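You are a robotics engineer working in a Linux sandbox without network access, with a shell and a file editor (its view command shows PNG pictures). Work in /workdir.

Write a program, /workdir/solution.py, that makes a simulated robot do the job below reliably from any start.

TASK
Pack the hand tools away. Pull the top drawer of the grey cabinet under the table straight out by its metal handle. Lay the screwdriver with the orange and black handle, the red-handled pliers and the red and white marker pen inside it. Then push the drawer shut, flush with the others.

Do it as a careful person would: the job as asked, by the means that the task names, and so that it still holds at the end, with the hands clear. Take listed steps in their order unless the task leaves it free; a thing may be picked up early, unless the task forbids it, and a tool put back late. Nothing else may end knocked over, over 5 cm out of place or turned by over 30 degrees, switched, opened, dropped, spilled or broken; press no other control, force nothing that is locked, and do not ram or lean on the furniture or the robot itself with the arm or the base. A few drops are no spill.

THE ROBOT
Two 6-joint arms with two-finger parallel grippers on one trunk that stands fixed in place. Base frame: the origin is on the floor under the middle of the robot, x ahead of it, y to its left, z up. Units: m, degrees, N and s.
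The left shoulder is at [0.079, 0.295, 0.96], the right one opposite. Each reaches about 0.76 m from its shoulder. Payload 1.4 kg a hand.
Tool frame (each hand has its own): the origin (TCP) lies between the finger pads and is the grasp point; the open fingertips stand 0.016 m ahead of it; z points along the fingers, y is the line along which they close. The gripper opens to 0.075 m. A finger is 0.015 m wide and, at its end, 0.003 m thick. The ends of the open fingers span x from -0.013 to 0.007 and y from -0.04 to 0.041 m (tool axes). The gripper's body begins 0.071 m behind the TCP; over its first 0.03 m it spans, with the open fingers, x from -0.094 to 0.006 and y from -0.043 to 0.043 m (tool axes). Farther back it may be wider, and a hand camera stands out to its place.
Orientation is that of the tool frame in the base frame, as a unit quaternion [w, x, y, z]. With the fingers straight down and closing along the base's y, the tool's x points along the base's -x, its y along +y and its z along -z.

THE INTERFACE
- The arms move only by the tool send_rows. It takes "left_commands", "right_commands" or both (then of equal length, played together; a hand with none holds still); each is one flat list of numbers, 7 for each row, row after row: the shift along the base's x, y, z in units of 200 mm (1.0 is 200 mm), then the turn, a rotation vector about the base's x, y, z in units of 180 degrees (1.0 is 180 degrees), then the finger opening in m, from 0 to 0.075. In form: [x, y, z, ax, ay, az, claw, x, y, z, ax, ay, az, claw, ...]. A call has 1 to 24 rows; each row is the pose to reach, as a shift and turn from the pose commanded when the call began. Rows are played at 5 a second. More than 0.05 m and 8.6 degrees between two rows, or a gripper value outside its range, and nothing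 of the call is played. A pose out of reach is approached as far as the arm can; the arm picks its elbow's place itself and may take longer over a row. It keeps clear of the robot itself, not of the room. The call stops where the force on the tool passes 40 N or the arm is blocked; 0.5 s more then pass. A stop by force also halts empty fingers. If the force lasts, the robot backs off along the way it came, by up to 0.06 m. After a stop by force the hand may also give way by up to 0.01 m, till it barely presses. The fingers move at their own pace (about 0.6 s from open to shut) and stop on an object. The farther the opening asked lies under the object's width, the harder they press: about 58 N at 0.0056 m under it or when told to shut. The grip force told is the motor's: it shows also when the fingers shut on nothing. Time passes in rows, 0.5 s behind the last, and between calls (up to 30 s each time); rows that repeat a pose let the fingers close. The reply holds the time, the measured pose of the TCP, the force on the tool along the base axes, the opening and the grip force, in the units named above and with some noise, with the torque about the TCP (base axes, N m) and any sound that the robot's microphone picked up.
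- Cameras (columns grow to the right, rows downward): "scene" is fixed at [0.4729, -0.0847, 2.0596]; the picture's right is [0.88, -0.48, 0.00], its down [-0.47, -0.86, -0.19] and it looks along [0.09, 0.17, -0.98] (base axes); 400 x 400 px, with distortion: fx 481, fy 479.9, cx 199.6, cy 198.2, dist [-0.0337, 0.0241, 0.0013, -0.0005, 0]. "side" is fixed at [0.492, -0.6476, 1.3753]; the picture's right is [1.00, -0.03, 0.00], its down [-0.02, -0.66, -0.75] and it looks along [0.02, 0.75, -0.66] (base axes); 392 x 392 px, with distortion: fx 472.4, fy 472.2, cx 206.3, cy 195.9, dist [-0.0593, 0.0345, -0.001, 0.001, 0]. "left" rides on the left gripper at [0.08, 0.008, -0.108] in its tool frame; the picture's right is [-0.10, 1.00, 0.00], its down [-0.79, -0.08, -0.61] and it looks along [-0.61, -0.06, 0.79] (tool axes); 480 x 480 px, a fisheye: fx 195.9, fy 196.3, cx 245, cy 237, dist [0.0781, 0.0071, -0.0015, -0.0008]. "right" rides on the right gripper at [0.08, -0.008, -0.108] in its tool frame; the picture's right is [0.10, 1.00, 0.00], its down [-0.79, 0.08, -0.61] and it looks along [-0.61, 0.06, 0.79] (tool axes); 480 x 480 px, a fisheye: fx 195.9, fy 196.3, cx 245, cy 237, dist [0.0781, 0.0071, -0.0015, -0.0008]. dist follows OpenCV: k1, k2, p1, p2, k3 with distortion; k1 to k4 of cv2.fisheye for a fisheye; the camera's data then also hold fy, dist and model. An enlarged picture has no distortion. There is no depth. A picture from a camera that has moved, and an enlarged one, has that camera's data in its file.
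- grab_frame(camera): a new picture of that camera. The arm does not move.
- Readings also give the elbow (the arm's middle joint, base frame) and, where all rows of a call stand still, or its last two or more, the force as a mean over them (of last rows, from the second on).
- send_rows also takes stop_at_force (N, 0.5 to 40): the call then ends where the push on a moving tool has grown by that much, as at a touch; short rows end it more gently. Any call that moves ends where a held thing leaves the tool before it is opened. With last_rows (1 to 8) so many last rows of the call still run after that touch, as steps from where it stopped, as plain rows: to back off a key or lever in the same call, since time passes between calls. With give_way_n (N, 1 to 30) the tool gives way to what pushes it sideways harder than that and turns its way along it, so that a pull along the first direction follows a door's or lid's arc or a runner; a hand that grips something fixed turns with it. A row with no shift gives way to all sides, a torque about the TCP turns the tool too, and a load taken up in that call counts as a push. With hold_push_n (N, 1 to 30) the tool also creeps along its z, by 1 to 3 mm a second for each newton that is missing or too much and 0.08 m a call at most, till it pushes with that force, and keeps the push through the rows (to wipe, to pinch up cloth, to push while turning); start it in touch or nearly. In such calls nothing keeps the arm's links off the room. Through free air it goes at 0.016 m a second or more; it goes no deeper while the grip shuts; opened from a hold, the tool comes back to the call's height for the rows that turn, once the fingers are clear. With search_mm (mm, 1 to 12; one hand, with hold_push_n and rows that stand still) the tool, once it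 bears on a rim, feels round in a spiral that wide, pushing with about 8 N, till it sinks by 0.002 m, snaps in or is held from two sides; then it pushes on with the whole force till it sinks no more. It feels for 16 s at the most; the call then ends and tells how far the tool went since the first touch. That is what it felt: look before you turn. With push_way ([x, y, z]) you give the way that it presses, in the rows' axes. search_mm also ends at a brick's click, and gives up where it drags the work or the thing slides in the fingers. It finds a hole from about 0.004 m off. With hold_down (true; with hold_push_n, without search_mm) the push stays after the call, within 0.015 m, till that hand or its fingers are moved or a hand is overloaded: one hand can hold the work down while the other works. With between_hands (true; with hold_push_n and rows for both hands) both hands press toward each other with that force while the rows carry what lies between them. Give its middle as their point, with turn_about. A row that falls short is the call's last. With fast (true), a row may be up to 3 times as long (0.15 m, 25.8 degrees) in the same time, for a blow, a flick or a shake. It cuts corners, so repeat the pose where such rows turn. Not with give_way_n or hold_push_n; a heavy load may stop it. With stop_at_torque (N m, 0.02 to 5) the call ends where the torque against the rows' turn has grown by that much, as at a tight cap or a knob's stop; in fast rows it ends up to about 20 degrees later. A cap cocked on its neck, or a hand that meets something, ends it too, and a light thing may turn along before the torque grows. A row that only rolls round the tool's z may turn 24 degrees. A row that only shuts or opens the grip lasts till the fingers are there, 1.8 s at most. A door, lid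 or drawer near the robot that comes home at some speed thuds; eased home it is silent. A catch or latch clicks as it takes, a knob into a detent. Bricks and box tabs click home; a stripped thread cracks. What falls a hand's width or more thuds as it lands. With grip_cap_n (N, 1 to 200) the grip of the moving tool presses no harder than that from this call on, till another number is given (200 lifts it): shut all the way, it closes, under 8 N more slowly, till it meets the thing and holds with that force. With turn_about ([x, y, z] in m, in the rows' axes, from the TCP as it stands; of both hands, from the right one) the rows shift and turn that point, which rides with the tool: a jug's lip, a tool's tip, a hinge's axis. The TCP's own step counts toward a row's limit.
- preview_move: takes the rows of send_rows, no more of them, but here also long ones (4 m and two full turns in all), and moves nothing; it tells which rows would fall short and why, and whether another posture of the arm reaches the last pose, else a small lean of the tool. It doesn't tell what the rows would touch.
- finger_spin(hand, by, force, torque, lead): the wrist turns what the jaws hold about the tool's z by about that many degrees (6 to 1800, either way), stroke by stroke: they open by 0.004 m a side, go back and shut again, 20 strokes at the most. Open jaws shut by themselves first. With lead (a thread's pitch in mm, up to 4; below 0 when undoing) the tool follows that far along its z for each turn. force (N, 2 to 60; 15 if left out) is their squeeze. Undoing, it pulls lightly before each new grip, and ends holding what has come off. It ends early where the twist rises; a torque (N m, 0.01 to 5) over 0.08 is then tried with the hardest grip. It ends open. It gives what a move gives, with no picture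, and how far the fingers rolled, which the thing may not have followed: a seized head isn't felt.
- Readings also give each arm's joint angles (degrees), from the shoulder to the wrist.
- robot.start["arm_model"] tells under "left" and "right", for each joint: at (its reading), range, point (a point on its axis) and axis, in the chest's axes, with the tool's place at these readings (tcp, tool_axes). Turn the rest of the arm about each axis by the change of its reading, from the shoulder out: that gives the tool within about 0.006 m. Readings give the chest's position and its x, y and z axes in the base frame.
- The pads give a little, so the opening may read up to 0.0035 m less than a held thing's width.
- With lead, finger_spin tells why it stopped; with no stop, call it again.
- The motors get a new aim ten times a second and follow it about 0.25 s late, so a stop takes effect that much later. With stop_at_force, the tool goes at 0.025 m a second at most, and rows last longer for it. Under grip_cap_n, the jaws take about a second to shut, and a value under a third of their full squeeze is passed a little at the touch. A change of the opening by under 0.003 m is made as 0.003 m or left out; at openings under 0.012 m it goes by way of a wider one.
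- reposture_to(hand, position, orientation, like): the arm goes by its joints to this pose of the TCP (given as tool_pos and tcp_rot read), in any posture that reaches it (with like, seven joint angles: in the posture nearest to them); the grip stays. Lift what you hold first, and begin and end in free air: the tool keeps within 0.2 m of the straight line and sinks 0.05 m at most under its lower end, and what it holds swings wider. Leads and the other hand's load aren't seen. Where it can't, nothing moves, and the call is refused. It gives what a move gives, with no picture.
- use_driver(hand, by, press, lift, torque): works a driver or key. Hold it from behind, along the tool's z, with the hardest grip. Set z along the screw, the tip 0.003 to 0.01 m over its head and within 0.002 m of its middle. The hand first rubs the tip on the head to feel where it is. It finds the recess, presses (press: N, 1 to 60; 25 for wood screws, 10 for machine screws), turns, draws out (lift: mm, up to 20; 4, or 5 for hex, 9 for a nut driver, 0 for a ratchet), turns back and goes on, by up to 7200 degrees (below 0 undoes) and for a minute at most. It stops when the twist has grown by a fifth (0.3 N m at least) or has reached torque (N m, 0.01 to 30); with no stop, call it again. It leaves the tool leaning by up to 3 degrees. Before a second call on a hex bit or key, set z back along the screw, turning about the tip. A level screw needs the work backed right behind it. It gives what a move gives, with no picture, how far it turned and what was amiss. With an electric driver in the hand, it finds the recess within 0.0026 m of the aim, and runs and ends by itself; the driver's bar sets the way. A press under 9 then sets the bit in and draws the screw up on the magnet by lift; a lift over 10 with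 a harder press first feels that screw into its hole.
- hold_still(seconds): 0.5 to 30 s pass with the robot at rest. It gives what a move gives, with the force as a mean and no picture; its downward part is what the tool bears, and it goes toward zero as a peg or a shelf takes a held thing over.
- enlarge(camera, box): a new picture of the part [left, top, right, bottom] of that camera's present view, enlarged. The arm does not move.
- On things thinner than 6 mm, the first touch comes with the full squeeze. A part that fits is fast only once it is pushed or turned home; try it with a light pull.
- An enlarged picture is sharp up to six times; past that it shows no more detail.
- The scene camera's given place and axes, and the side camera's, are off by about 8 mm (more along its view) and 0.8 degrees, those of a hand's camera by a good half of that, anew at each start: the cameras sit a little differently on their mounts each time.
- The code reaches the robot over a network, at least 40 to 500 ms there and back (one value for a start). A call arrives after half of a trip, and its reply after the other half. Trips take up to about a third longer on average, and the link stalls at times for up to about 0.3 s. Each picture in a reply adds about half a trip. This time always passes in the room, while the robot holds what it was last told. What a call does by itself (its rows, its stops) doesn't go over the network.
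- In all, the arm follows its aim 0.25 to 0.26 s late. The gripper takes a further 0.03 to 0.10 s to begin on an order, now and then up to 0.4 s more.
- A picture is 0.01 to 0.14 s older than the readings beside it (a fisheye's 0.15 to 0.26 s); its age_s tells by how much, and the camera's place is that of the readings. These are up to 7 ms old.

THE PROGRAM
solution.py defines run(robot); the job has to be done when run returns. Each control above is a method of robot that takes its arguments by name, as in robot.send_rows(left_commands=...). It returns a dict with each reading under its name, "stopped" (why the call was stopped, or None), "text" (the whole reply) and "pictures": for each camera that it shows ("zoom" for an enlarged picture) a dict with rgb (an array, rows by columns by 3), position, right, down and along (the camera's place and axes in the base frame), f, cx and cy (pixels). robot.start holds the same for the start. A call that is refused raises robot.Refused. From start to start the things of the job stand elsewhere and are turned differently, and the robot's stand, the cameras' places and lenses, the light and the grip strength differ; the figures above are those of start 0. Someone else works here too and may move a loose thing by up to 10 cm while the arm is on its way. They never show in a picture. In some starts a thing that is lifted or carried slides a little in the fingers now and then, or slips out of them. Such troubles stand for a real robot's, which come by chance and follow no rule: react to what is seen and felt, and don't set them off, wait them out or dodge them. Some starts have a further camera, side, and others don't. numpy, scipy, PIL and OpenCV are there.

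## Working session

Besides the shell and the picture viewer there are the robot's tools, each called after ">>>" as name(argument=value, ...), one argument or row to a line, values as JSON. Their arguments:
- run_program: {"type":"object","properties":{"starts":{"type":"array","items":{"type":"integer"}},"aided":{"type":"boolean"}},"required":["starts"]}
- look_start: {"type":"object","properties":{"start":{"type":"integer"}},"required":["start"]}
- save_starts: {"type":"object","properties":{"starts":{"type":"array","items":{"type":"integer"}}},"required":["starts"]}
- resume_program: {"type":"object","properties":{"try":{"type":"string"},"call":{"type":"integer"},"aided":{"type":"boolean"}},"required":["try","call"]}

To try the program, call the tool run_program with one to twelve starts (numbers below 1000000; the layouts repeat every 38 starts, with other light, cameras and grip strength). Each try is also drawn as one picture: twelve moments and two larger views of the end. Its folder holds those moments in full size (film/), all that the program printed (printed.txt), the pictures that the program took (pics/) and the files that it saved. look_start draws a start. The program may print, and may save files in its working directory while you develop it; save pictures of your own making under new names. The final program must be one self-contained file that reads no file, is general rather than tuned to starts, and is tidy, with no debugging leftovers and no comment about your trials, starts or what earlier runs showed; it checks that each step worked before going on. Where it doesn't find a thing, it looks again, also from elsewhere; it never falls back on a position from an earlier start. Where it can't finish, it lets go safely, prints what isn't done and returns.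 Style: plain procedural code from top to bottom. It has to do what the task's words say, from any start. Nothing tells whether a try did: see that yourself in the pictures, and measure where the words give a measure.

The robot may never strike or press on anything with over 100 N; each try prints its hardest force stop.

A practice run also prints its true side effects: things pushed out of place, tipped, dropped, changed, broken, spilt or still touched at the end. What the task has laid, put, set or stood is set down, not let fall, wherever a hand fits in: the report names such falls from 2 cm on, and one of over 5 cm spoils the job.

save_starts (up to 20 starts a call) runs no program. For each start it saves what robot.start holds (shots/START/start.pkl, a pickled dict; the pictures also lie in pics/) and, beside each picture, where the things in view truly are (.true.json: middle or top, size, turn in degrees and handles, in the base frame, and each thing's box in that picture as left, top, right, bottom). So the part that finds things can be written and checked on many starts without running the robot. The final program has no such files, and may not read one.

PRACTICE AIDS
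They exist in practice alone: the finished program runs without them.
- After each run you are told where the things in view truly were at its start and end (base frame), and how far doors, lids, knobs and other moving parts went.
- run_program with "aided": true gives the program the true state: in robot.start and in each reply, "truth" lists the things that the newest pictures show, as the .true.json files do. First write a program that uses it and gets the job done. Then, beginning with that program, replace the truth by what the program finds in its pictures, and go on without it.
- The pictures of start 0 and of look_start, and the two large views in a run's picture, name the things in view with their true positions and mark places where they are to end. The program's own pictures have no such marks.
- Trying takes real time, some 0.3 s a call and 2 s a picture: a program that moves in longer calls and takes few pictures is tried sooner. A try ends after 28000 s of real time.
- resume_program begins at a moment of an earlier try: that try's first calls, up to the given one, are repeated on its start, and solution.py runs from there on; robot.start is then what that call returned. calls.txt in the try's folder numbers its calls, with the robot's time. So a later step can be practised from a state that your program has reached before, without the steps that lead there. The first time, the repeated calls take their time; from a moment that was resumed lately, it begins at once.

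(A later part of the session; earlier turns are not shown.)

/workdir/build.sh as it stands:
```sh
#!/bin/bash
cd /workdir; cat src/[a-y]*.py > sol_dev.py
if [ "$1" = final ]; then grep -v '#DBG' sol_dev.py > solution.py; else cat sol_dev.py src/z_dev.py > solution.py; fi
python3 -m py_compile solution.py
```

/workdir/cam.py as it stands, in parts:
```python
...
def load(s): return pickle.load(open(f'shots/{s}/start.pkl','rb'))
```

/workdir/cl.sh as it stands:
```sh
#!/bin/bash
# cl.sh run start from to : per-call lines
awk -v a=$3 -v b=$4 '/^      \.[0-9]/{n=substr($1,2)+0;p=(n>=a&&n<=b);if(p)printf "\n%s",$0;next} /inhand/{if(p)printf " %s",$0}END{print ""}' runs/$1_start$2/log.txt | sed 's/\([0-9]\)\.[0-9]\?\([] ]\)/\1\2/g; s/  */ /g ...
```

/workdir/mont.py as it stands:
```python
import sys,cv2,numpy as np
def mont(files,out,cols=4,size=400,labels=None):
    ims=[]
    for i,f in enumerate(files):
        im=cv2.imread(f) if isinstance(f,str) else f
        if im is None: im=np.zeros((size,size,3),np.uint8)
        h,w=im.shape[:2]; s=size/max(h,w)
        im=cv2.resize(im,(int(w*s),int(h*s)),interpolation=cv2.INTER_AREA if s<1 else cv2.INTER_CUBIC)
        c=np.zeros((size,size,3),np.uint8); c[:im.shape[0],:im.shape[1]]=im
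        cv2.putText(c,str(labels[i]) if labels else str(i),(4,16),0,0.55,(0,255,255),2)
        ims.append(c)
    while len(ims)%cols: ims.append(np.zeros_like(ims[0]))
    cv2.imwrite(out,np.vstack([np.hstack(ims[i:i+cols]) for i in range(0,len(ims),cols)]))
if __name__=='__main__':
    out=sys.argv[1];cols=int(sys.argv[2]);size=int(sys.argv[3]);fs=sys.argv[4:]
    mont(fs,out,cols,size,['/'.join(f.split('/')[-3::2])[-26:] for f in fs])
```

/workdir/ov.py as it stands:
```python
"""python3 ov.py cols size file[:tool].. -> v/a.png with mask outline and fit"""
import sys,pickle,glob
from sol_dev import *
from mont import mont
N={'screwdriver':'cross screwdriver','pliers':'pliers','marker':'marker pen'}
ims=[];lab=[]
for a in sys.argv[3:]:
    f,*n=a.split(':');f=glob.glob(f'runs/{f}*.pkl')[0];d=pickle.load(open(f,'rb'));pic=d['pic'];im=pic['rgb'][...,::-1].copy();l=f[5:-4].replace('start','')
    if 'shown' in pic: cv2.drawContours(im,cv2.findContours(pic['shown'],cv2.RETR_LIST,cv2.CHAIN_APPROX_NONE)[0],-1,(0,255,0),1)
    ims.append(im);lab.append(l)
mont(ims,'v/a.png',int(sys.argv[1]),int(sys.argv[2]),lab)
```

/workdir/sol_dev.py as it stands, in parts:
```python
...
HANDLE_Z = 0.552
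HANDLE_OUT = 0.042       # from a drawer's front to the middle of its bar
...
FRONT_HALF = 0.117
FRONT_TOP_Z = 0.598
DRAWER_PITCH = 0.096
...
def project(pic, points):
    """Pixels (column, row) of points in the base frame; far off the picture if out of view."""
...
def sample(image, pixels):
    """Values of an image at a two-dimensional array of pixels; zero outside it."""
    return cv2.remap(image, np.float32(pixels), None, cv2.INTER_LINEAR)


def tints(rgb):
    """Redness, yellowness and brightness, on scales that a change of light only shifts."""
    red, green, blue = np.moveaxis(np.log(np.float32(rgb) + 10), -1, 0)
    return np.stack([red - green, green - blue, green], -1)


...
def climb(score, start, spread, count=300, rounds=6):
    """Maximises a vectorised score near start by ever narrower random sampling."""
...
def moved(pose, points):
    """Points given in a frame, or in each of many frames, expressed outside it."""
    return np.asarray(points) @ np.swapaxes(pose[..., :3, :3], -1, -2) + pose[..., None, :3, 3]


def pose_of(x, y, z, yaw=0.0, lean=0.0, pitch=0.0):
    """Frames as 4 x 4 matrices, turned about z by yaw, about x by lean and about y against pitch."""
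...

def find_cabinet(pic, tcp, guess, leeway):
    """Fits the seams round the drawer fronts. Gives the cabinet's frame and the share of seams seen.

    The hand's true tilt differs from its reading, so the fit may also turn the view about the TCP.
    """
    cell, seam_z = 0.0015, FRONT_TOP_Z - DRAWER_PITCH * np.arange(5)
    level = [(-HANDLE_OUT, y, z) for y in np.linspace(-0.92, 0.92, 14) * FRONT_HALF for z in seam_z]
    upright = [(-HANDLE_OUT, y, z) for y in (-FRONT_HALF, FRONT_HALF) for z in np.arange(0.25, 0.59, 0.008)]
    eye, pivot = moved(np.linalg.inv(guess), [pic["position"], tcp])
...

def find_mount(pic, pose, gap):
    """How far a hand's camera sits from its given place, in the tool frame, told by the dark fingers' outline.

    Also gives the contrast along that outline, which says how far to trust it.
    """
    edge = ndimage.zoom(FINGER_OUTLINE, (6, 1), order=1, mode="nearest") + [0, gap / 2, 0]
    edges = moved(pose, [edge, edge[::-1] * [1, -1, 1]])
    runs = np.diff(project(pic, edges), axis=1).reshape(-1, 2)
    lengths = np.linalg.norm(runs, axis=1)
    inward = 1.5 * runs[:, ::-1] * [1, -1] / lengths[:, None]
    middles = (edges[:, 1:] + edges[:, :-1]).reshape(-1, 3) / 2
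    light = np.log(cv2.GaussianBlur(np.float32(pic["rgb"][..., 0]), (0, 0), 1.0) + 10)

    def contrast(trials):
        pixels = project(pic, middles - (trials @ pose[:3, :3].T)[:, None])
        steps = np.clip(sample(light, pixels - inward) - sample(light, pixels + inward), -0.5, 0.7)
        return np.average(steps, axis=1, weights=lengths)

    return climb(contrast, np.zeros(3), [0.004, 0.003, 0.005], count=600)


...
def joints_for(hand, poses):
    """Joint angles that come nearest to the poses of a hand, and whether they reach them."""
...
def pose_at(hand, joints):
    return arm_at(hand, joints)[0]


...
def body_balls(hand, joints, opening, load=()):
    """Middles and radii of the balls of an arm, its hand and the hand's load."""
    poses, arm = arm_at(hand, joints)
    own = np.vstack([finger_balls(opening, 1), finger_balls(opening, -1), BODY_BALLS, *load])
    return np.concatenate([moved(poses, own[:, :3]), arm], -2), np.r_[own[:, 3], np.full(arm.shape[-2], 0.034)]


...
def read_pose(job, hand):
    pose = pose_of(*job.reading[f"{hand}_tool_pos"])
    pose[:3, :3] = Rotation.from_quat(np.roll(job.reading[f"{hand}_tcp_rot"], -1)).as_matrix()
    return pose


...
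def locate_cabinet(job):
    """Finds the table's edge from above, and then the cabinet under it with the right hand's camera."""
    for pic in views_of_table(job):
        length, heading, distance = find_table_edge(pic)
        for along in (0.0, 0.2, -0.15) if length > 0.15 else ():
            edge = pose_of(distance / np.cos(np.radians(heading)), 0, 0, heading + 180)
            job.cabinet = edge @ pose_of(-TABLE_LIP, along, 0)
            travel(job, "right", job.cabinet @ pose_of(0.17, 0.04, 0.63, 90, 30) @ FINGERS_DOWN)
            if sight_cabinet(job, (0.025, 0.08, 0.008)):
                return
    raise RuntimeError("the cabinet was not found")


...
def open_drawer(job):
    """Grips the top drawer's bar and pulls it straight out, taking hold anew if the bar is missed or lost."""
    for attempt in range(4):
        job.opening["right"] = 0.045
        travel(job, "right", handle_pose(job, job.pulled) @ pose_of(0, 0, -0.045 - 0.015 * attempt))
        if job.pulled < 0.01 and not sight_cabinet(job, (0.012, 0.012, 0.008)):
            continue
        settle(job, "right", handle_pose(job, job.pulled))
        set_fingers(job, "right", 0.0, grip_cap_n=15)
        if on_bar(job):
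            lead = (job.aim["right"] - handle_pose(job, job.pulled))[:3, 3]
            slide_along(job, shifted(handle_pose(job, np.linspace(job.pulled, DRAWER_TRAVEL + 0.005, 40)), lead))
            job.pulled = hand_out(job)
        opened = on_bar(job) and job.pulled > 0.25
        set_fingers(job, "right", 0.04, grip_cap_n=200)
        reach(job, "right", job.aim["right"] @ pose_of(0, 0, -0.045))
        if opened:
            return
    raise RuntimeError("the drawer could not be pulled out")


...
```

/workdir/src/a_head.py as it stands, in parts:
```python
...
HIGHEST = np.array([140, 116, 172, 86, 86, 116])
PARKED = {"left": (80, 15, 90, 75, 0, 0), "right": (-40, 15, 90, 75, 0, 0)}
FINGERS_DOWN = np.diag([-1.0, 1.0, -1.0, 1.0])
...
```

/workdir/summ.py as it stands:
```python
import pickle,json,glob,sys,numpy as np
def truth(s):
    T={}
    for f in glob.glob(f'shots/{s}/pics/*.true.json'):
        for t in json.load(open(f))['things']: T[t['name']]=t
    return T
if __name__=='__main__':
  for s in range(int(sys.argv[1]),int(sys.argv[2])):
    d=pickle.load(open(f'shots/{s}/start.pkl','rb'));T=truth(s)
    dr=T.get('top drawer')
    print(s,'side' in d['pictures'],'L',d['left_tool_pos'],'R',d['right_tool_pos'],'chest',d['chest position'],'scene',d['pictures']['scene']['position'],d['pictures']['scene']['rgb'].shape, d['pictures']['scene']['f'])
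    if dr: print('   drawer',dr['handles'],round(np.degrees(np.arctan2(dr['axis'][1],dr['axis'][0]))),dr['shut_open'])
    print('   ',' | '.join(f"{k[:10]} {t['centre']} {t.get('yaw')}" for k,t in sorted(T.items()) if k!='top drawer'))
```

View /workdir/v/a.png

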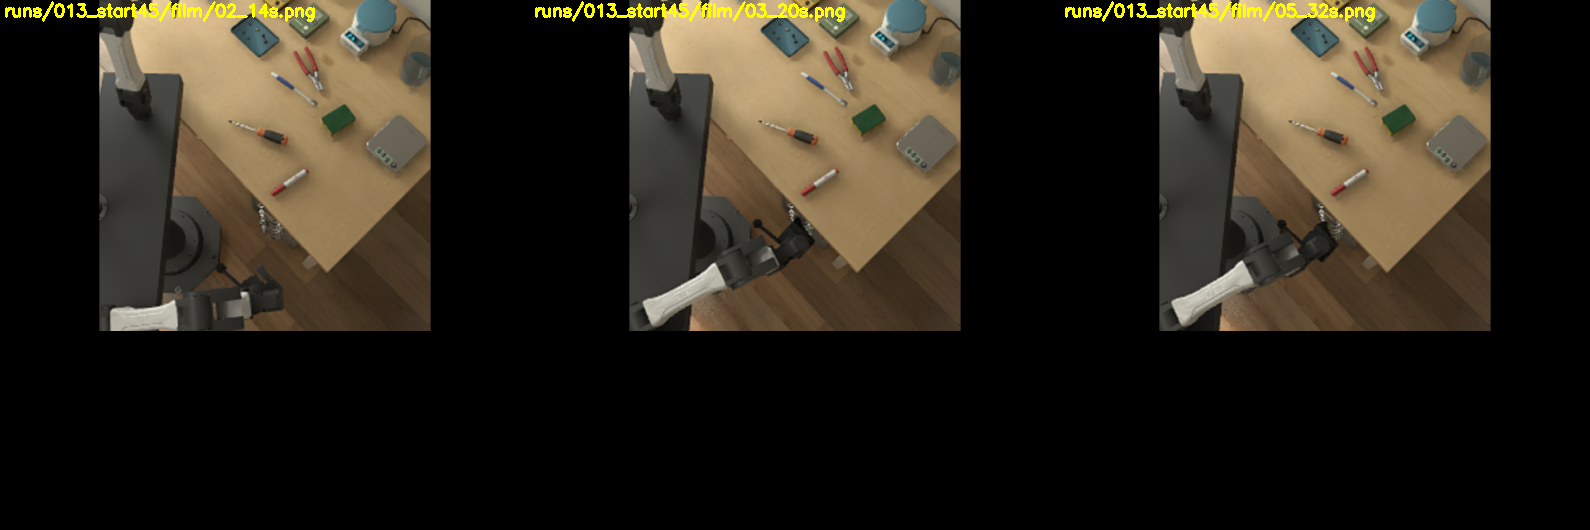

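```bash
cd /workdir && cat > t25.py <<'E'
import sys,pickle,glob
import sol_dev as S
from sol_dev import *
from mont import mont
ims=[];lab=[]
for a in sys.argv[1:]:
    d=pickle.load(open(glob.glob(f'runs/{a}*.pkl')[0],'rb'));pic=d['pic'];im=cv2.resize(pic['rgb'][...,::-1],None,fx=2,fy=2);im=np.uint8(np.clip(im*1.8,0,255))
    H=pose_of(*d['truth']['top drawer']['handles'][0][:2],0,-135)
    P=[(-HANDLE_OUT,y,z) for y in np.linspace(-1,1,25)*FRONT_HALF for z in FRONT_TOP_Z-DRAWER_PITCH*np.arange(5)]+[(-HANDLE_OUT,y,z) for y in(-FRONT_HALF,FRONT_HALF) for z in np.arange(.2,.6,.01)]+[(0,y,HANDLE_Z) for y in np.linspace(-.04,.04,17)]
    for p in project(pic,moved(H,P)): cv2.circle(im,tuple(np.int32(p*2)),2,(0,255,0),-1)
    pose=read_pose(SimpleNamespace(reading=d['reading']),'right')
    cv2.circle(im,tuple(np.int32(project(pic,pose[:3,3])*2)),4,(0,0,255),-1)
    ims.append(im[0:640,200:840]);lab.append(a)
    print(a,'bar in tool',(moved(np.linalg.inv(pose)@H,[(0,0,HANDLE_Z)])*1000).round())
mont(ims,'v/a.png',len(ims),530,lab)
E
python3 t25.py 013_start45/p006 013_start45/p009 013_start60/p009; ./cl.sh 013 60 4 14
```

```text
013_start45/p006 bar in tool [[117. 102. 150.]]
013_start45/p009 bar in tool [[ -8. -19.  41.]]
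013_start60/p009 bar in tool [[  4. -12.  39.]]

 .4 r18 [382 -140 634] lag [3 -2 4] rot [-0 -0 0] F [1 0 2] gap 0.0749 0 [14 59 130 -36 76 63]
 .7 r7 [390 71 584] lag [2 -1 2] rot [-0 0 -0] F [-1 -1 5] gap 0.045 0 [43 85 104 -60 89 89]
 .10 r3 [404 97 564] lag [3 1 6] rot [0 -0 0] F [-1 -2 4] gap 0.045 0 [44 90 92 -55 90 90]
 .11 r1 [398 93 556] lag [2 -0 2] rot [0 0 -0] F [-1 -1 7] gap 0.045 0 [44 92 92 -56 90 90]
 .12 r1 [399 95 557] lag [0 -1 1] rot [0 -0 0] F [0 -0 0] gap 0.045 0 [45 92 92 -56 90 90]
 .13 r6 [400 97 558] lag [1 0 3] rot [0 -0 0] F [-1 -0 1] gap 0.0119 21 [45 92 92 -56 90 90]
 .14 r24 [213 -89 556] lag [19 11 0] rot [1 -5 0] F [1 4 -0] gap 0.0126 18 [33 78 132 -44 72 78]
```

View /workdir/v/a.png

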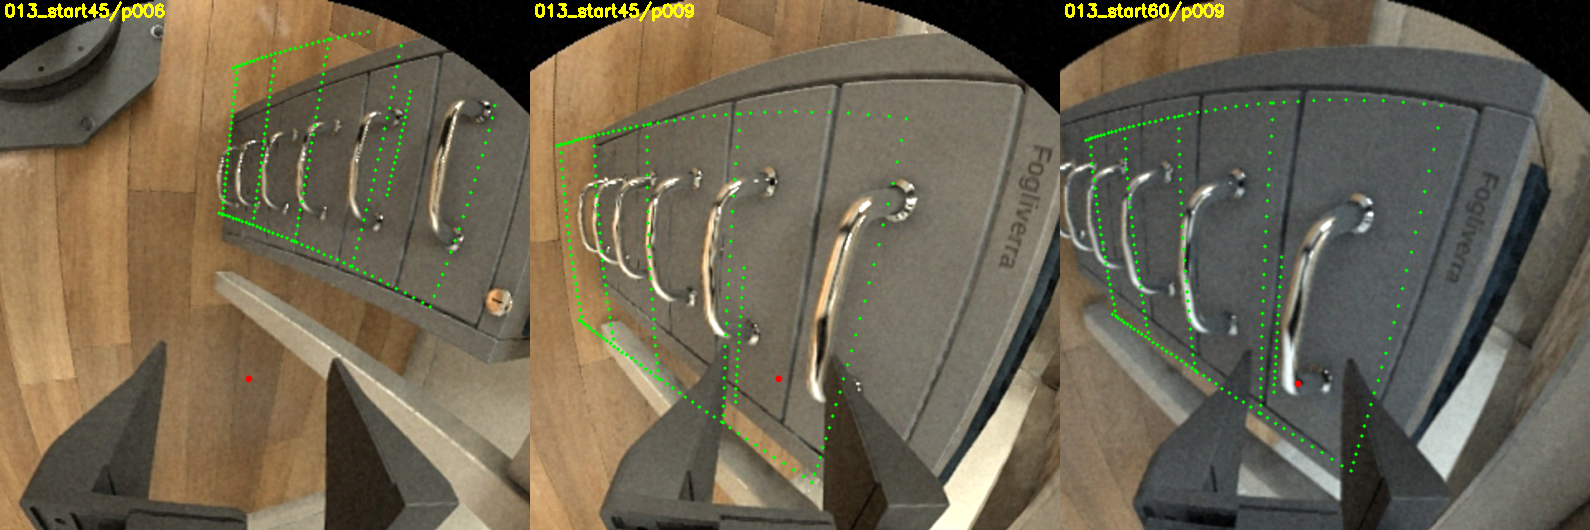

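```bash
cd /workdir && cat > t26.py <<'E'
"""wide 6-dof fit of the true cabinet: hand pose error"""
import sys,pickle,glob,os
from multiprocessing import Pool
from sol_dev import *
def wide(f):
    cv2.setNumThreads(1)
    d=pickle.load(open(f,'rb'));pic=d['pic'];H=pose_of(*d['truth']['top drawer']['handles'][0][:2],0,-135)
    pose=read_pose(SimpleNamespace(reading=d['reading']),'right');q=joints_for('right',pose)[0]
    seam_z=FRONT_TOP_Z-DRAWER_PITCH*np.arange(5)
    P=moved(H,[(-HANDLE_OUT,y,z) for y in np.linspace(-.92,.92,14)*FRONT_HALF for z in seam_z]+[(-HANDLE_OUT,y,z) for y in(-FRONT_HALF,FRONT_HALF) for z in np.arange(.25,.59,.008)])
    g=np.log(cv2.GaussianBlur(np.float32(pic['rgb']).mean(2),(0,0),.7)+12);t=tints(cv2.GaussianBlur(pic['rgb'],(0,0),2))
    dark=np.clip(ndimage.black_tophat(g,7)-.03,0,.08)*(t[...,0]+t[...,1]<.35)
    piv=moved(pose,[(0,0,-.1)])[0]
    def sc(m,T):
        R=Rotation.from_rotvec(T[:,:3],degrees=True).as_matrix()
        return sample(m,project(pic,(P-piv-T[:,None,3:])@R+piv)).mean(1)
    rng=np.random.default_rng(1);fits=[np.r_[rng.normal(0,5,3),rng.normal(0,.012,3)] for _ in range(24)]
    for b,s in((4,1),(2,.4),(.8,.15)):
        m=cv2.GaussianBlur(dark,(0,0),b);r=sorted([climb(lambda T:sc(m,T),x,s*np.r_[3,3,3,.01,.01,.01],200,8) for x in fits],key=lambda r:-r[1]);fits=[x for x,_ in r[:len(r)//2]]
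    x=fits[0];R=Rotation.from_rotvec(x[:3],degrees=True).as_matrix();dp=R@(pose[:3,3]-piv)+piv+x[3:]-pose[:3,3]
    return f,q,x[:3],dp,r[0][1],H
if __name__=='__main__':
    F={}
    for d in sorted(glob.glob('runs/01[1-9]_*')):
        F[d.split('start')[1]]=sorted(glob.glob(d+'/p*right.pkl'))[:2]
    R=Pool(2).map(wide,[f for v in F.values() for f in v]);pickle.dump(R,open('v/wide.pkl','wb'))
    for a,b in zip(R[::2],R[1::2]): print(a[0].split('/')[1][9:].ljust(3),*[f"{(r[2]@r[5][:3,:3]).round().astype(int)} {(r[3]@r[5][:3,:3]*1000).round().astype(int)} {r[4]*1000:.0f} |" for r in(a,b)])
E
time OMP_NUM_THREADS=1 python3 t26.py
```

```text
0   [-3  0 -4] [2 6 1] 48 | [-4 -1 -3] [ 1  9 -3] 59 |
15  [-3  1 -3] [3 2 8] 52 | [-4  1 -1] [9 3 8] 58 |
26  [ 2 -2  1] [ 2  5 -4] 59 | [ 2 -2  0] [-1  7 -7] 62 |
3   [ 1 -2 -2] [ 3  0 -3] 48 | [ 0 -2 -2] [-3  6 -6] 57 |
4   [ 1  1 -3] [2 2 5] 58 | [ 0  1 -3] [2 4 7] 62 |
5   [1 1 2] [ 6 -5  4] 59 | [2 0 2] [ 6 -4  2] 63 |
14  [3 4 0] [ 8 -6 12] 53 | [3 4 0] [ 10 -10  14] 59 |
29  [ 0 -3  0] [-8  8 87] 38 | [ 0 -4  2] [-82 -44  75] 21 |
31  [-1 -1 -1] [ 1  5 -1] 60 | [-1 -1  0] [ 1  9 -3] 65 |
9   [0 1 2] [3 5 0] 48 | [1 0 2] [ 2  5 -2] 60 |
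40  [  1 -11  11] [45 12 13] 10 | [-33  11  15] [ 33 -74  67] 18 |
44  [ 1 -1  1] [ 6  5 -4] 48 | [ 1 -2  0] [-1  4 -6] 58 |
45  [-6 -7  1] [ 19   3 -12] 50 | [ -1 -10   3] [ 10  29 -36] 57 |
48  [1 2 1] [9 3 0] 45 | [1 1 0] [5 0 1] 56 |
49  [4 2 4] [6 2 5] 52 | [5 1 2] [7 0 3] 62 |
50  [3 1 1] [0 4 4] 54 | [ 3  1 -1] [0 0 4] 62 |
55  [ 2 -2  0] [-3  5 -6] 51 | [ 2 -2 -1] [-5  3 -7] 56 |
56  [ 3  2 -1] [ 4 -1  6] 58 | [ 2  2 -1] [ 5 -1  7] 59 |
60  [3 0 1] [21 -1 91] 45 | [ 4 -2  0] [ 1  5 -6] 65 |
61  [2 3 1] [7 5 6] 46 | [3 2 0] [5 2 7] 56 |
73  [ 3  5 -1] [-1  1 10] 55 | [ 2  4 -1] [ 2 -3 15] 60 |
75  [3 0 0] [1 2 0] 59 | [ 3  0 -1] [-2  3 -1] 63 |
real	0m11.636s
user	0m20.940s
sys	0m0.119s
```

```bash
cd /workdir && cat > t27.py <<'E'
from t26 import *
from mont import mont
ims=[];lab=[]
for a in sys.argv[1:]:
    f=glob.glob(f'runs/{a}*.pkl')[0];_,q,rv,dp,s,H=wide(f)
    d=pickle.load(open(f,'rb'));pic=d['pic'];im=cv2.resize(pic['rgb'][...,::-1],None,fx=2,fy=2);im=np.uint8(np.clip(im*1.8,0,255))
    P=[(-HANDLE_OUT,y,z) for y in np.linspace(-1,1,25)*FRONT_HALF for z in FRONT_TOP_Z-DRAWER_PITCH*np.arange(5)]+[(-HANDLE_OUT,y,z) for y in(-FRONT_HALF,FRONT_HALF) for z in np.arange(.2,.6,.01)]+[(0,y,HANDLE_Z) for y in np.linspace(-.04,.04,17)]
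    pose=read_pose(SimpleNamespace(reading=d['reading']),'right');t=pose[:3,3];R=Rotation.from_rotvec(rv,degrees=True).as_matrix()
    for p in project(pic,(moved(H,P)-t-dp)@R+t): cv2.circle(im,tuple(np.int32(p*2)),2,(0,255,0),-1)
    ims.append(im[0:640,200:840]);lab.append(a);print(a,q.round(),(rv@H[:3,:3]).round(),(dp@H[:3,:3]*1000).round(),round(s*1000),'cam in tool',(moved(np.linalg.inv(pose),[pic['position']])*1000).round(),(pic['along']@pose[:3,:3]).round(2),pic['f'],pic['cx'],pic['cy'],pic.get('age_s'))
mont(ims[:3],'v/a.png',3,530,lab[:3])
E
python3 t27.py 013_start45/p006 013_start45/p009 013_start45/p019 013_start45/p029 013_start45/p039 013_start60/p009; cat runs/013_start45/calls.txt | head -10;  ./cl.sh 013 45 1 7
```

```text
013_start45/p006 [ 12.  60. 124. -30.  15.  61.] [-6. -7.  1.] [ 19.   3. -12.] 50 cam in tool [[  77.  -11. -109.]] [-0.61  0.06  0.79] 195.9 245.0 237.0 0.163
013_start45/p009 [ 37.  83. 103. -57.   7.  84.] [ -1. -10.   3.] [ 10.  29. -36.] 57 cam in tool [[  76.  -11. -109.]] [-0.61  0.06  0.79] 195.9 245.0 237.0 0.18
013_start45/p019 [ 37.  84. 107. -63.   4.  85.] [ -1. -10.   3.] [  9.  30. -36.] 57 cam in tool [[  76.  -11. -109.]] [-0.61  0.06  0.79] 195.9 245.0 237.0 0.166
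013_start45/p029 [ 39.  86. 108. -65.   3.  86.] [ -1. -10.   3.] [ 10.  28. -37.] 59 cam in tool [[  76.  -11. -109.]] [-0.61  0.06  0.79] 195.9 245.0 237.0 0.17
013_start45/p039 [ 39.  83. 113. -68.   4.  86.] [ -1. -10.   3.] [  9.  28. -37.] 59 cam in tool [[  76.  -11. -109.]] [-0.61  0.06  0.79] 195.9 245.0 237.0 0.164
013_start60/p009 [ 43.  85. 104. -60.   1.  90.] [ 4. -2.  0.] [ 1.  5. -6.] 65 cam in tool [[  83.   -7. -114.]] [-0.61  0.06  0.79] 195.9 245.0 237.0 0.246
1 4.3 s send_rows
2 8.4 s send_rows
3 8.5 s grab_frame
4 13.3 s send_rows
5 14.3 s hold_still
6 14.4 s grab_frame
7 17.1 s send_rows
8 18.1 s hold_still
9 18.2 s grab_frame
10 19.9 s send_rows

 .1 l17 [112 591 971] lag [0 -0 2] rot [0 -0 0] F [0 1 2] gap 0.0749 0 [-80 15 90 75 90 0]
 .2 r16 [286 -493 964] lag [-0 -2 -4] rot [0 0 0] F [4 -3 1] gap 0.0749 0 [-40 16 90 75 90 0]
 .4 r18 [406 -140 631] lag [3 -0 1] rot [-0 -0 0] F [0 -0 2] gap 0.0749 0 [12 60 124 -30 75 60]
 .7 r7 [418 47 592] lag [2 0 1] rot [-0 0 0] F [-0 -0 -0] gap 0.0448 0 [37 83 103 -57 83 84]
```

View /workdir/v/a.png

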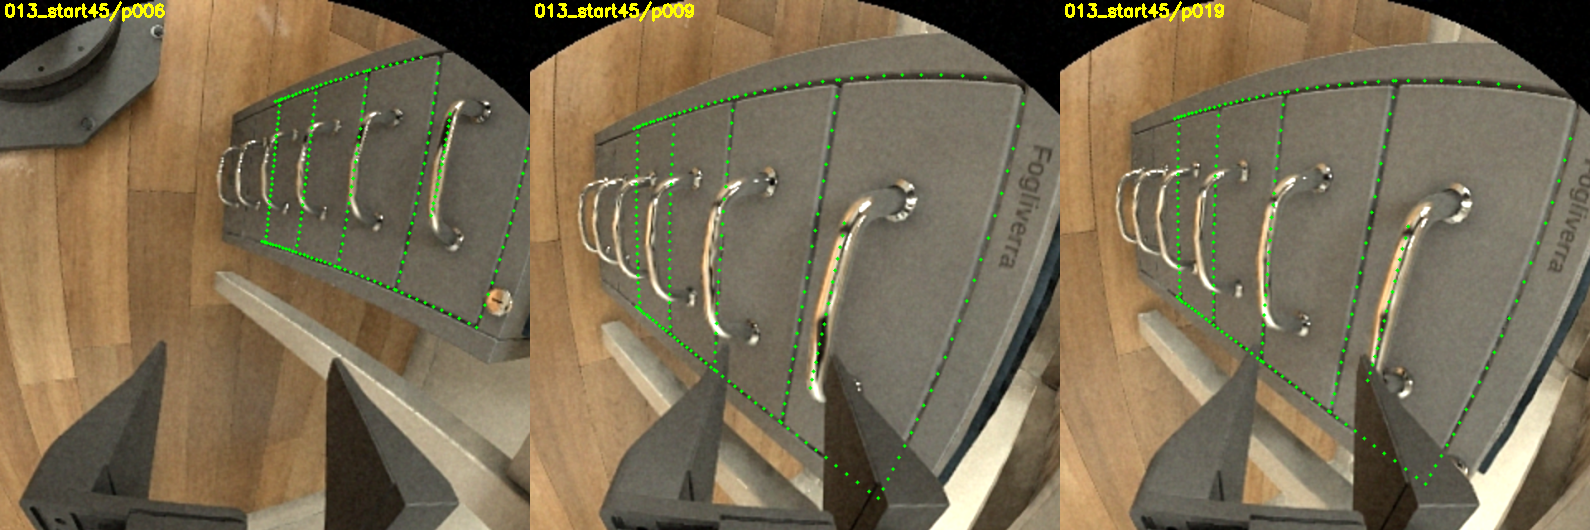

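```bash
cd /workdir && python3 ov.py 3 500 013_start75/p018 013_start75/p019 013_start75/p003 013_start75/p022 013_start75/p025 013_start75/p028; python3 - <<'E'
import pickle,glob,numpy as np
for f in sorted(glob.glob('runs/013*/p003_scene.pkl')):
    p=pickle.load(open(f,'rb'))['pic'];print(f[9:16],np.round(p['position'],2),np.round(p['along'],2),p['f'],p['rgb'].shape)
E
```

```text
start40 [ 0.31 -0.23  1.62] [ 0.16  0.37 -0.91] 374.8 (400, 400, 3)
start44 [ 0.62 -0.27  1.65] [-0.09  0.35 -0.93] 455.5 (400, 400, 3)
start45 [ 0.45 -0.22  2.05] [-0.01  0.29 -0.96] 515.0 (400, 400, 3)
start48 [ 0.47 -0.18  2.01] [ 0.03  0.21 -0.98] 515.0 (400, 400, 3)
start49 [-0.04 -0.06  1.98] [ 0.36  0.16 -0.92] 515.0 (400, 400, 3)
start50 [ 0.53 -0.45  1.94] [-0.04  0.39 -0.92] 515.0 (400, 400, 3)
start55 [ 0.29 -0.25  1.66] [ 0.12  0.33 -0.94] 397.4 (400, 400, 3)
start56 [0.24 0.12 2.04] [ 0.18  0.05 -0.98] 515.0 (400, 400, 3)
start60 [0.   0.05 1.99] [ 0.32  0.15 -0.94] 515.0 (400, 400, 3)
start61 [ 0.47 -0.26  1.63] [-0.01  0.35 -0.94] 425.8 (400, 400, 3)
start73 [ 0.55 -0.44  1.96] [-0.05  0.37 -0.93] 515.0 (400, 400, 3)
start75 [ 0.27 -0.73  1.22] [ 0.13  0.82 -0.55] 515.0 (400, 400, 3)
```

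View /workdir/v/a.png

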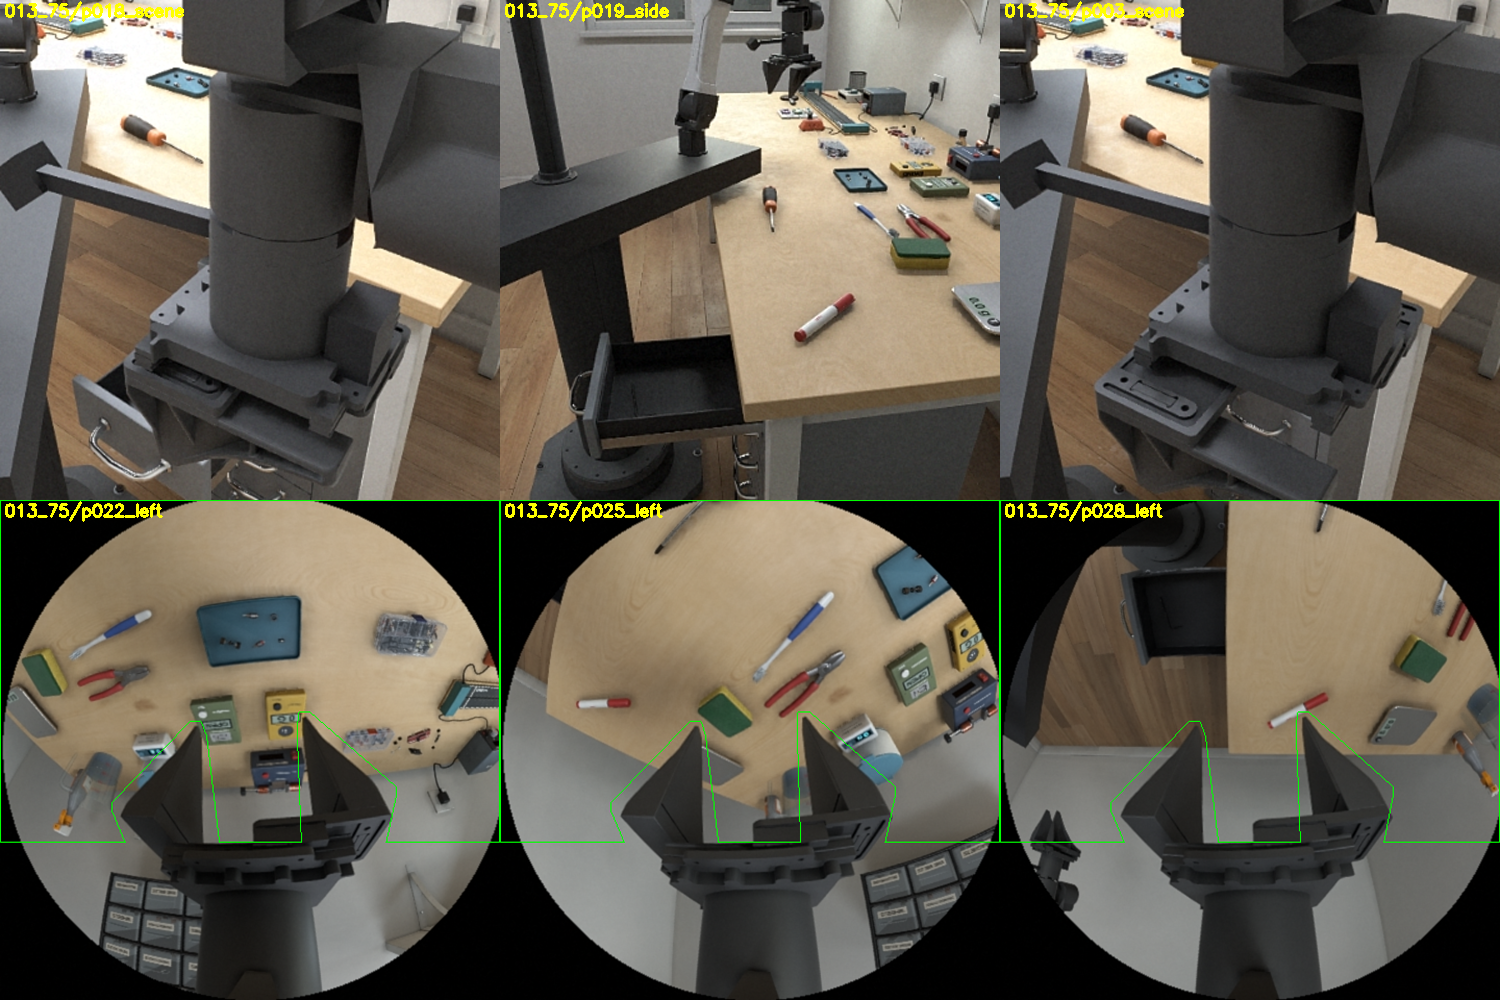

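>>> save_starts(
  starts=[100,101,102,103,104,105,106,107,108,109,110,111,112,113,114,115,116,117,118,119],
)

```text
shots/100: start.pkl, pics/000_scene.true.json, pics/000_right.true.json, pics/000_left.true.json, pics/000_side.true.json
shots/101: start.pkl, pics/000_scene.true.json, pics/000_right.true.json, pics/000_left.true.json, pics/000_side.true.json
shots/102: start.pkl, pics/000_scene.true.json, pics/000_right.true.json, pics/000_left.true.json, pics/000_side.true.json
shots/103: start.pkl, pics/000_scene.true.json, pics/000_right.true.json, pics/000_left.true.json, pics/000_side.true.json
shots/104: start.pkl, pics/000_scene.true.json, pics/000_right.true.json, pics/000_left.true.json, pics/000_side.true.json
shots/105: start.pkl, pics/000_scene.true.json, pics/000_right.true.json, pics/000_left.true.json, pics/000_side.true.json
shots/106: start.pkl, pics/000_scene.true.json, pics/000_right.true.json, pics/000_left.true.json, pics/000_side.true.json
shots/107: start.pkl, pics/000_scene.true.json, pics/000_right.true.json, pics/000_left.true.json, pics/000_side.true.json
shots/108: start.pkl, pics/000_scene.true.json, pics/000_right.true.json, pics/000_left.true.json, pics/000_side.true.json
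shots/109: start.pkl, pics/000_scene.true.json, pics/000_right.true.json, pics/000_left.true.json, pics/000_side.true.json
shots/110: start.pkl, pics/000_scene.true.json, pics/000_right.true.json, pics/000_left.true.json, pics/000_side.true.json
shots/111: start.pkl, pics/000_scene.true.json, pics/000_right.true.json, pics/000_left.true.json, pics/000_side.true.json
shots/112: start.pkl, pics/000_scene.true.json, pics/000_right.true.json, pics/000_left.true.json, pics/000_side.true.json
shots/113: start.pkl, pics/000_scene.true.json, pics/000_right.true.json, pics/000_left.true.json, pics/000_side.true.json
shots/114: start.pkl, pics/000_scene.true.json, pics/000_right.true.json, pics/000_left.true.json, pics/000_side.true.json
shots/115: start.pkl, pics/000_scene.true.json, pics/000_right.true.json, pics/000_left.true.json, pics/000_side.true.json
shots/116: start.pkl, pics/000_scene.true.json, pics/000_right.true.json, pics/000_left.true.json, pics/000_side.true.json
shots/117: start.pkl, pics/000_scene.true.json, pics/000_right.true.json, pics/000_left.true.json, pics/000_side.true.json
shots/118: start.pkl, pics/000_scene.true.json, pics/000_right.true.json, pics/000_left.true.json, pics/000_side.true.json
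shots/119: start.pkl, pics/000_scene.true.json, pics/000_right.true.json, pics/000_left.true.json, pics/000_side.true.json
```

>>> save_starts(
  starts=[120,121,122,123,124,125,126,127,128,129,130,131,132,133,134,135,136,137,151,159],
)

```text
shots/120: start.pkl, pics/000_scene.true.json, pics/000_right.true.json, pics/000_left.true.json, pics/000_side.true.json
shots/121: start.pkl, pics/000_scene.true.json, pics/000_right.true.json, pics/000_left.true.json, pics/000_side.true.json
shots/122: start.pkl, pics/000_scene.true.json, pics/000_right.true.json, pics/000_left.true.json, pics/000_side.true.json
shots/123: start.pkl, pics/000_scene.true.json, pics/000_right.true.json, pics/000_left.true.json, pics/000_side.true.json
shots/124: start.pkl, pics/000_scene.true.json, pics/000_right.true.json, pics/000_left.true.json, pics/000_side.true.json
shots/125: start.pkl, pics/000_scene.true.json, pics/000_right.true.json, pics/000_left.true.json, pics/000_side.true.json
shots/126: start.pkl, pics/000_scene.true.json, pics/000_right.true.json, pics/000_left.true.json, pics/000_side.true.json
shots/127: start.pkl, pics/000_scene.true.json, pics/000_right.true.json, pics/000_left.true.json, pics/000_side.true.json
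shots/128: start.pkl, pics/000_scene.true.json, pics/000_right.true.json, pics/000_left.true.json, pics/000_side.true.json
shots/129: start.pkl, pics/000_scene.true.json, pics/000_right.true.json, pics/000_left.true.json, pics/000_side.true.json
shots/130: start.pkl, pics/000_scene.true.json, pics/000_right.true.json, pics/000_left.true.json, pics/000_side.true.json
shots/131: start.pkl, pics/000_scene.true.json, pics/000_right.true.json, pics/000_left.true.json, pics/000_side.true.json
shots/132: start.pkl, pics/000_scene.true.json, pics/000_right.true.json, pics/000_left.true.json, pics/000_side.true.json
shots/133: start.pkl, pics/000_scene.true.json, pics/000_right.true.json, pics/000_left.true.json, pics/000_side.true.json
shots/134: start.pkl, pics/000_scene.true.json, pics/000_right.true.json, pics/000_left.true.json, pics/000_side.true.json
shots/135: start.pkl, pics/000_scene.true.json, pics/000_right.true.json, pics/000_left.true.json, pics/000_side.true.json
shots/136: start.pkl, pics/000_scene.true.json, pics/000_right.true.json, pics/000_left.true.json, pics/000_side.true.json
shots/137: start.pkl, pics/000_scene.true.json, pics/000_right.true.json, pics/000_left.true.json, pics/000_side.true.json
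shots/151: start.pkl, pics/000_scene.true.json, pics/000_right.true.json, pics/000_left.true.json, pics/000_side.true.json
shots/159: start.pkl, pics/000_scene.true.json, pics/000_right.true.json, pics/000_left.true.json, pics/000_side.true.json
```

```bash
cd /workdir && cat > t28.py <<'E'
import pickle,glob
from sol_dev import *
from summ import truth
N={'screwdriver':'cross screwdriver','pliers':'pliers','marker':'marker pen'}
C=[]
for d in glob.glob('shots/*'):
    n=int(d[6:]);st=pickle.load(open(d+'/start.pkl','rb'));T=truth(n);P=np.array([T[k]['centre'] for k in N.values() if k in T])
    for c in('scene','side'): C.append((n,c,np.array(st['pictures'][c]['position']),P,np.degrees(np.arcsin(-st['pictures'][c]['along'][2]))))
print('scene low',[(n,p.round(2).tolist()) for n,c,p,_,e in sorted(C,key=lambda c:c[0]) if c=='scene' and e<58])
S=np.array([np.r_[p,e] for n,c,p,_,e in C if c=='side']);print(np.percentile(S,[0,10,50,90,100],axis=0).round(2))
def blocked(h,q):
    m,r=body_balls(h,np.array(q,float),.075);out={'scene':[], 'side':[]}
    for n,c,p,P,_ in C:
        for t in P:
            u=(p-t)/np.linalg.norm(p-t);s=np.clip((m-t)@u,0,np.linalg.norm(p-t));d=np.linalg.norm(m-t-s[:,None]*u,axis=1)-r-0.015-0.1*(1-s/np.linalg.norm(p-t))
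            if d.min()<0: out[c].append(n)
    return h,q,pose_at(h,q)[:3,3].round(2),sorted(set(out['scene'])),len(set(out['side']))
for q in [(-40,15,90,75,0,0),(-80,15,90,75,0,0),(-95,15,90,75,0,0),(-70,40,100,40,0,0)]: print(*blocked('right',q))
for q in [(80,15,90,75,0,0),(95,15,90,75,0,0)]: print(*blocked('left',q))
E
python3 t28.py
```

```text
scene low [(113, [0.74, -0.79, 1.62]), (151, [0.44, -0.68, 1.29])]
[[-0.21 -1.61  1.2  30.42]
 [ 0.08 -1.16  1.25 33.38]
 [ 0.42 -0.75  1.44 38.96]
 [ 0.76 -0.6   2.03 52.2 ]
 [ 1.12 -0.42  2.17 57.49]]
right (-40, 15, 90, 75, 0, 0) [ 0.29 -0.49  0.97] [] 29
right (-80, 15, 90, 75, 0, 0) [ 0.11 -0.59  0.97] [] 11
right (-95, 15, 90, 75, 0, 0) [ 0.03 -0.6   0.97] [] 3
right (-70, 40, 100, 40, 0, 0) [ 0.18 -0.63  0.77] [] 12
left (80, 15, 90, 75, 0, 0) [0.11 0.59 0.97] [] 0
left (95, 15, 90, 75, 0, 0) [0.03 0.6  0.97] [] 0
```

```bash
cd /workdir && python3 - <<'E'
s=open('src/b_see2.py').read()
a=s.index('def find_cabinet');b=s.index('def find_mount')
s=s[:a]+'''def displaced(points, pivot, trials):
    """Points as a hand's readings would have them, for trials of a turn about the pivot and a shift."""
    turns = Rotation.from_rotvec(trials[:, :3], degrees=True).as_matrix()
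    return (points + trials[:, None, 3:] - pivot) @ np.swapaxes(turns, 1, 2) + pivot


def find_cabinet(pic, tcp, guess, leeway):
    """Fits the seams round the drawer fronts. Gives the cabinet's frame and the share of seams seen.

    The hand's true tilt differs from its reading, so the fit may also turn the view about the TCP.
    """
    cell, seam_z = 0.0015, FRONT_TOP_Z - DRAWER_PITCH * np.arange(-1, 5)
    level = [(-HANDLE_OUT, y, z) for y in np.linspace(-0.92, 0.92, 14) * FRONT_HALF for z in seam_z]
    upright = [(-HANDLE_OUT, y, z) for y in (-FRONT_HALF, FRONT_HALF) for z in np.arange(0.25, 0.68, 0.008)]
    weights = np.where(np.array(level + upright)[:, 2] <= FRONT_TOP_Z, 1, -0.5)    # none lie over the top front
    eye, pivot = moved(np.linalg.inv(guess), [pic["position"], tcp])
    y, z = np.meshgrid(np.arange(-0.45, 0.45, cell), np.arange(-0.15, 0.75, cell))
    pixels = project(pic, moved(guess, np.stack([np.full_like(y, -HANDLE_OUT), y, z], -1)))
    flat = np.log(sample(cv2.GaussianBlur(np.float32(pic["rgb"]).mean(2), (0, 0), 0.7), pixels) + 12)
    seams = [ndimage.black_tophat(ndimage.uniform_filter(flat, along), along[::-1]) for along in ((1, 13), (13, 1))]
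    spread = np.array([4, 4, 4, 0.02, leeway, 0.015])

    def darkness(maps, trials):
        found = []
        for points, dark in zip((level, upright), maps):
            rays = displaced(points, pivot, trials) - eye
            hits = eye[1:] + rays[..., 1:] * (-HANDLE_OUT - eye[0]) / rays[..., :1]
            found.append(sample(dark, (hits - [y.min(), z.min()]) / cell))
        return np.hstack(found)

    def score(trials):
        return darkness(blurred, trials) @ weights - 0.1 * ((trials / spread) ** 2).sum(1)

    fits = np.random.default_rng(0).normal(size=(48, 6)) * spread
    for blur, scale in ((9, 1), (4, 0.4), (1.2, 0.15)):
        blurred = [cv2.GaussianBlur(np.clip(dark - 0.02, 0, 0.08), (0, 0), blur) * (2 + blur) for dark in seams]
        results = [climb(score, fit, scale * np.array([3, 3, 3, 0.012, 0.015, 0.01]), 200, 8) for fit in fits]
        fits = [fit for fit, _ in sorted(results, key=lambda result: -result[1])[:len(fits) // 3]]
    seen = darkness(seams, fits[0][None])[0] > 0.04
    return guess @ pose_of(*fits[0][3:]), seen[weights > 0].mean()


'''+s[b:]
open('src/b_see2.py','w').write(s)
s=open('src/f_job.py').read()
s=s.replace("(0.025, 0.08, 0.008)","0.08").replace("(0.012, 0.012, 0.008)","0.015")
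open('src/f_job.py','w').write(s)
s=open('src/a_head.py').read()
s=s.replace('"right": (-40, 15','"right": (-90, 15')
open('src/a_head.py','w').write(s)
E
./build.sh; cat > t29.py <<'E'
import sys,pickle,glob,time
from multiprocessing import Pool
from sol_dev import *
def one(f):
    cv2.setNumThreads(1)
    d=pickle.load(open(f,'rb'));H=pose_of(*d['truth']['top drawer']['handles'][0][:2],0,-135);first=f==sorted(glob.glob(f[:-14]+'p*right.pkl'))[0];out=[]
    rng=np.random.default_rng(3);t=time.time()
    for k in range(3):
        g=d['cabinet']@pose_of(*(rng.normal(size=3)*[.012,.03 if first else .01,0]*(k>0)))
        c,s=find_cabinet(d['pic'],d['reading']['right_tool_pos'],g,.08 if first else .015);out.append(np.r_[(np.linalg.inv(H)@c)[:3,3]*1000,s*100])
    out=np.array(out)
    return f"{out[0].round().astype(int)}"+(f' SPREAD {out[1:].round().astype(int).tolist()}' if np.ptp(out[:,:3],axis=0).max()>7 else ''),(time.time()-t)/3
if __name__=='__main__':
    F={}
    for d in sorted(glob.glob(sys.argv[1])): F[d.split('start')[1]]=sorted(glob.glob(d+'/p*right.pkl'))[:2]
    R=Pool(2).map(one,[f for v in F.values() for f in v])
    for k,a,b in zip(F,R[::2],R[1::2]): print(k,a[0],b[0])
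    print(R[0][1])
E
OMP_NUM_THREADS=1 python3 t29.py 'runs/01[1-9]_*' | sed 's/  */ /g'
```

```text
0 [-3 -4 -2 68] [-1 -9 2 81]
15 [-3 -2 -9 84] [-9 -3 -8 77]
26 [-2 -4 4 85] [ 1 -6 8 82]
3 [10 72 5 58] SPREAD [[10, 71, 5, 58], [-99, 22, -7, 53]] [37 3 39 64] SPREAD [[3, -7, 6, 75], [2, -6, 6, 76]]
4 [ 0 -6 -5 82] [-3 -4 -7 82]
5 [-7 9 -4 87] [-6 5 -2 87]
14 [ -8 10 -11 74] [-11 10 -14 78]
29 [-12 -2 1 47] SPREAD [[-17, 1, -2, 46], [-36, 5, 0, 42]] [-73 354 0 25] SPREAD [[-76, 351, -1, 25], [-85, 352, -1, 25]]
31 [-1 -5 0 85] [ 0 -8 3 87]
9 [-3 -2 0 74] [-2 -4 2 84]
40 [-3 -4 1 84] [-1 -9 6 88]
44 [-4 -1 3 76] [ 1 -3 6 76]
45 [-13 -9 12 71] [-10 -27 36 77]
48 [-5 1 0 73] [-5 1 -1 79]
49 [-6 -1 -4 79] [-7 0 -3 85]
50 [ 1 -2 -4 74] [-1 0 -4 82]
55 [ 2 -2 6 76] [ 5 -2 7 77]
56 [-5 0 -6 83] [-6 1 -7 82]
60 [-11 4 2 59] [-1 -4 6 87]
61 [-4 -5 -6 70] [-5 -2 -7 77]
73 [ 1 0 -10 78] [ -2 4 -15 80]
75 [-4 6 0 83] [ 1 -2 1 85]
1.4407564004262288
```

```bash
cd /workdir && cat > t30.py <<'E'
import sys,pickle,glob
from sol_dev import *
from mont import mont
ims=[];maps=[]
for a in sys.argv[1:]:
    d=pickle.load(open(glob.glob(f'runs/{a}*.pkl')[0],'rb'));pic=d['pic'];guess=d['cabinet'];cell=.0015
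    y, z = np.meshgrid(np.arange(-0.3, 0.3, cell), np.arange(0.1, 0.7, cell))
    pixels = project(pic, moved(guess, np.stack([np.full_like(y, -HANDLE_OUT), y, z], -1)))
    flat = np.log(sample(cv2.GaussianBlur(np.float32(pic["rgb"]).mean(2), (0, 0), 0.7), pixels) + 12)
    s = [ndimage.black_tophat(ndimage.uniform_filter(flat, along), along[::-1]) for along in ((1, 13), (13, 1))]
    ims.append(pic['rgb'][:360,60:420,::-1].copy());maps.append(np.uint8(np.clip(np.dstack([s[0],s[0],s[1]])-.02,0,.08)/.08*255)[::-1].copy())
mont(ims+maps,'v/a.png',len(ims),380,sys.argv[1:]*2)
E
python3 t30.py 011_start3/p006 011_start3/p009 012_start29/p006 013_start60/p006
```

```text
(no output)
```

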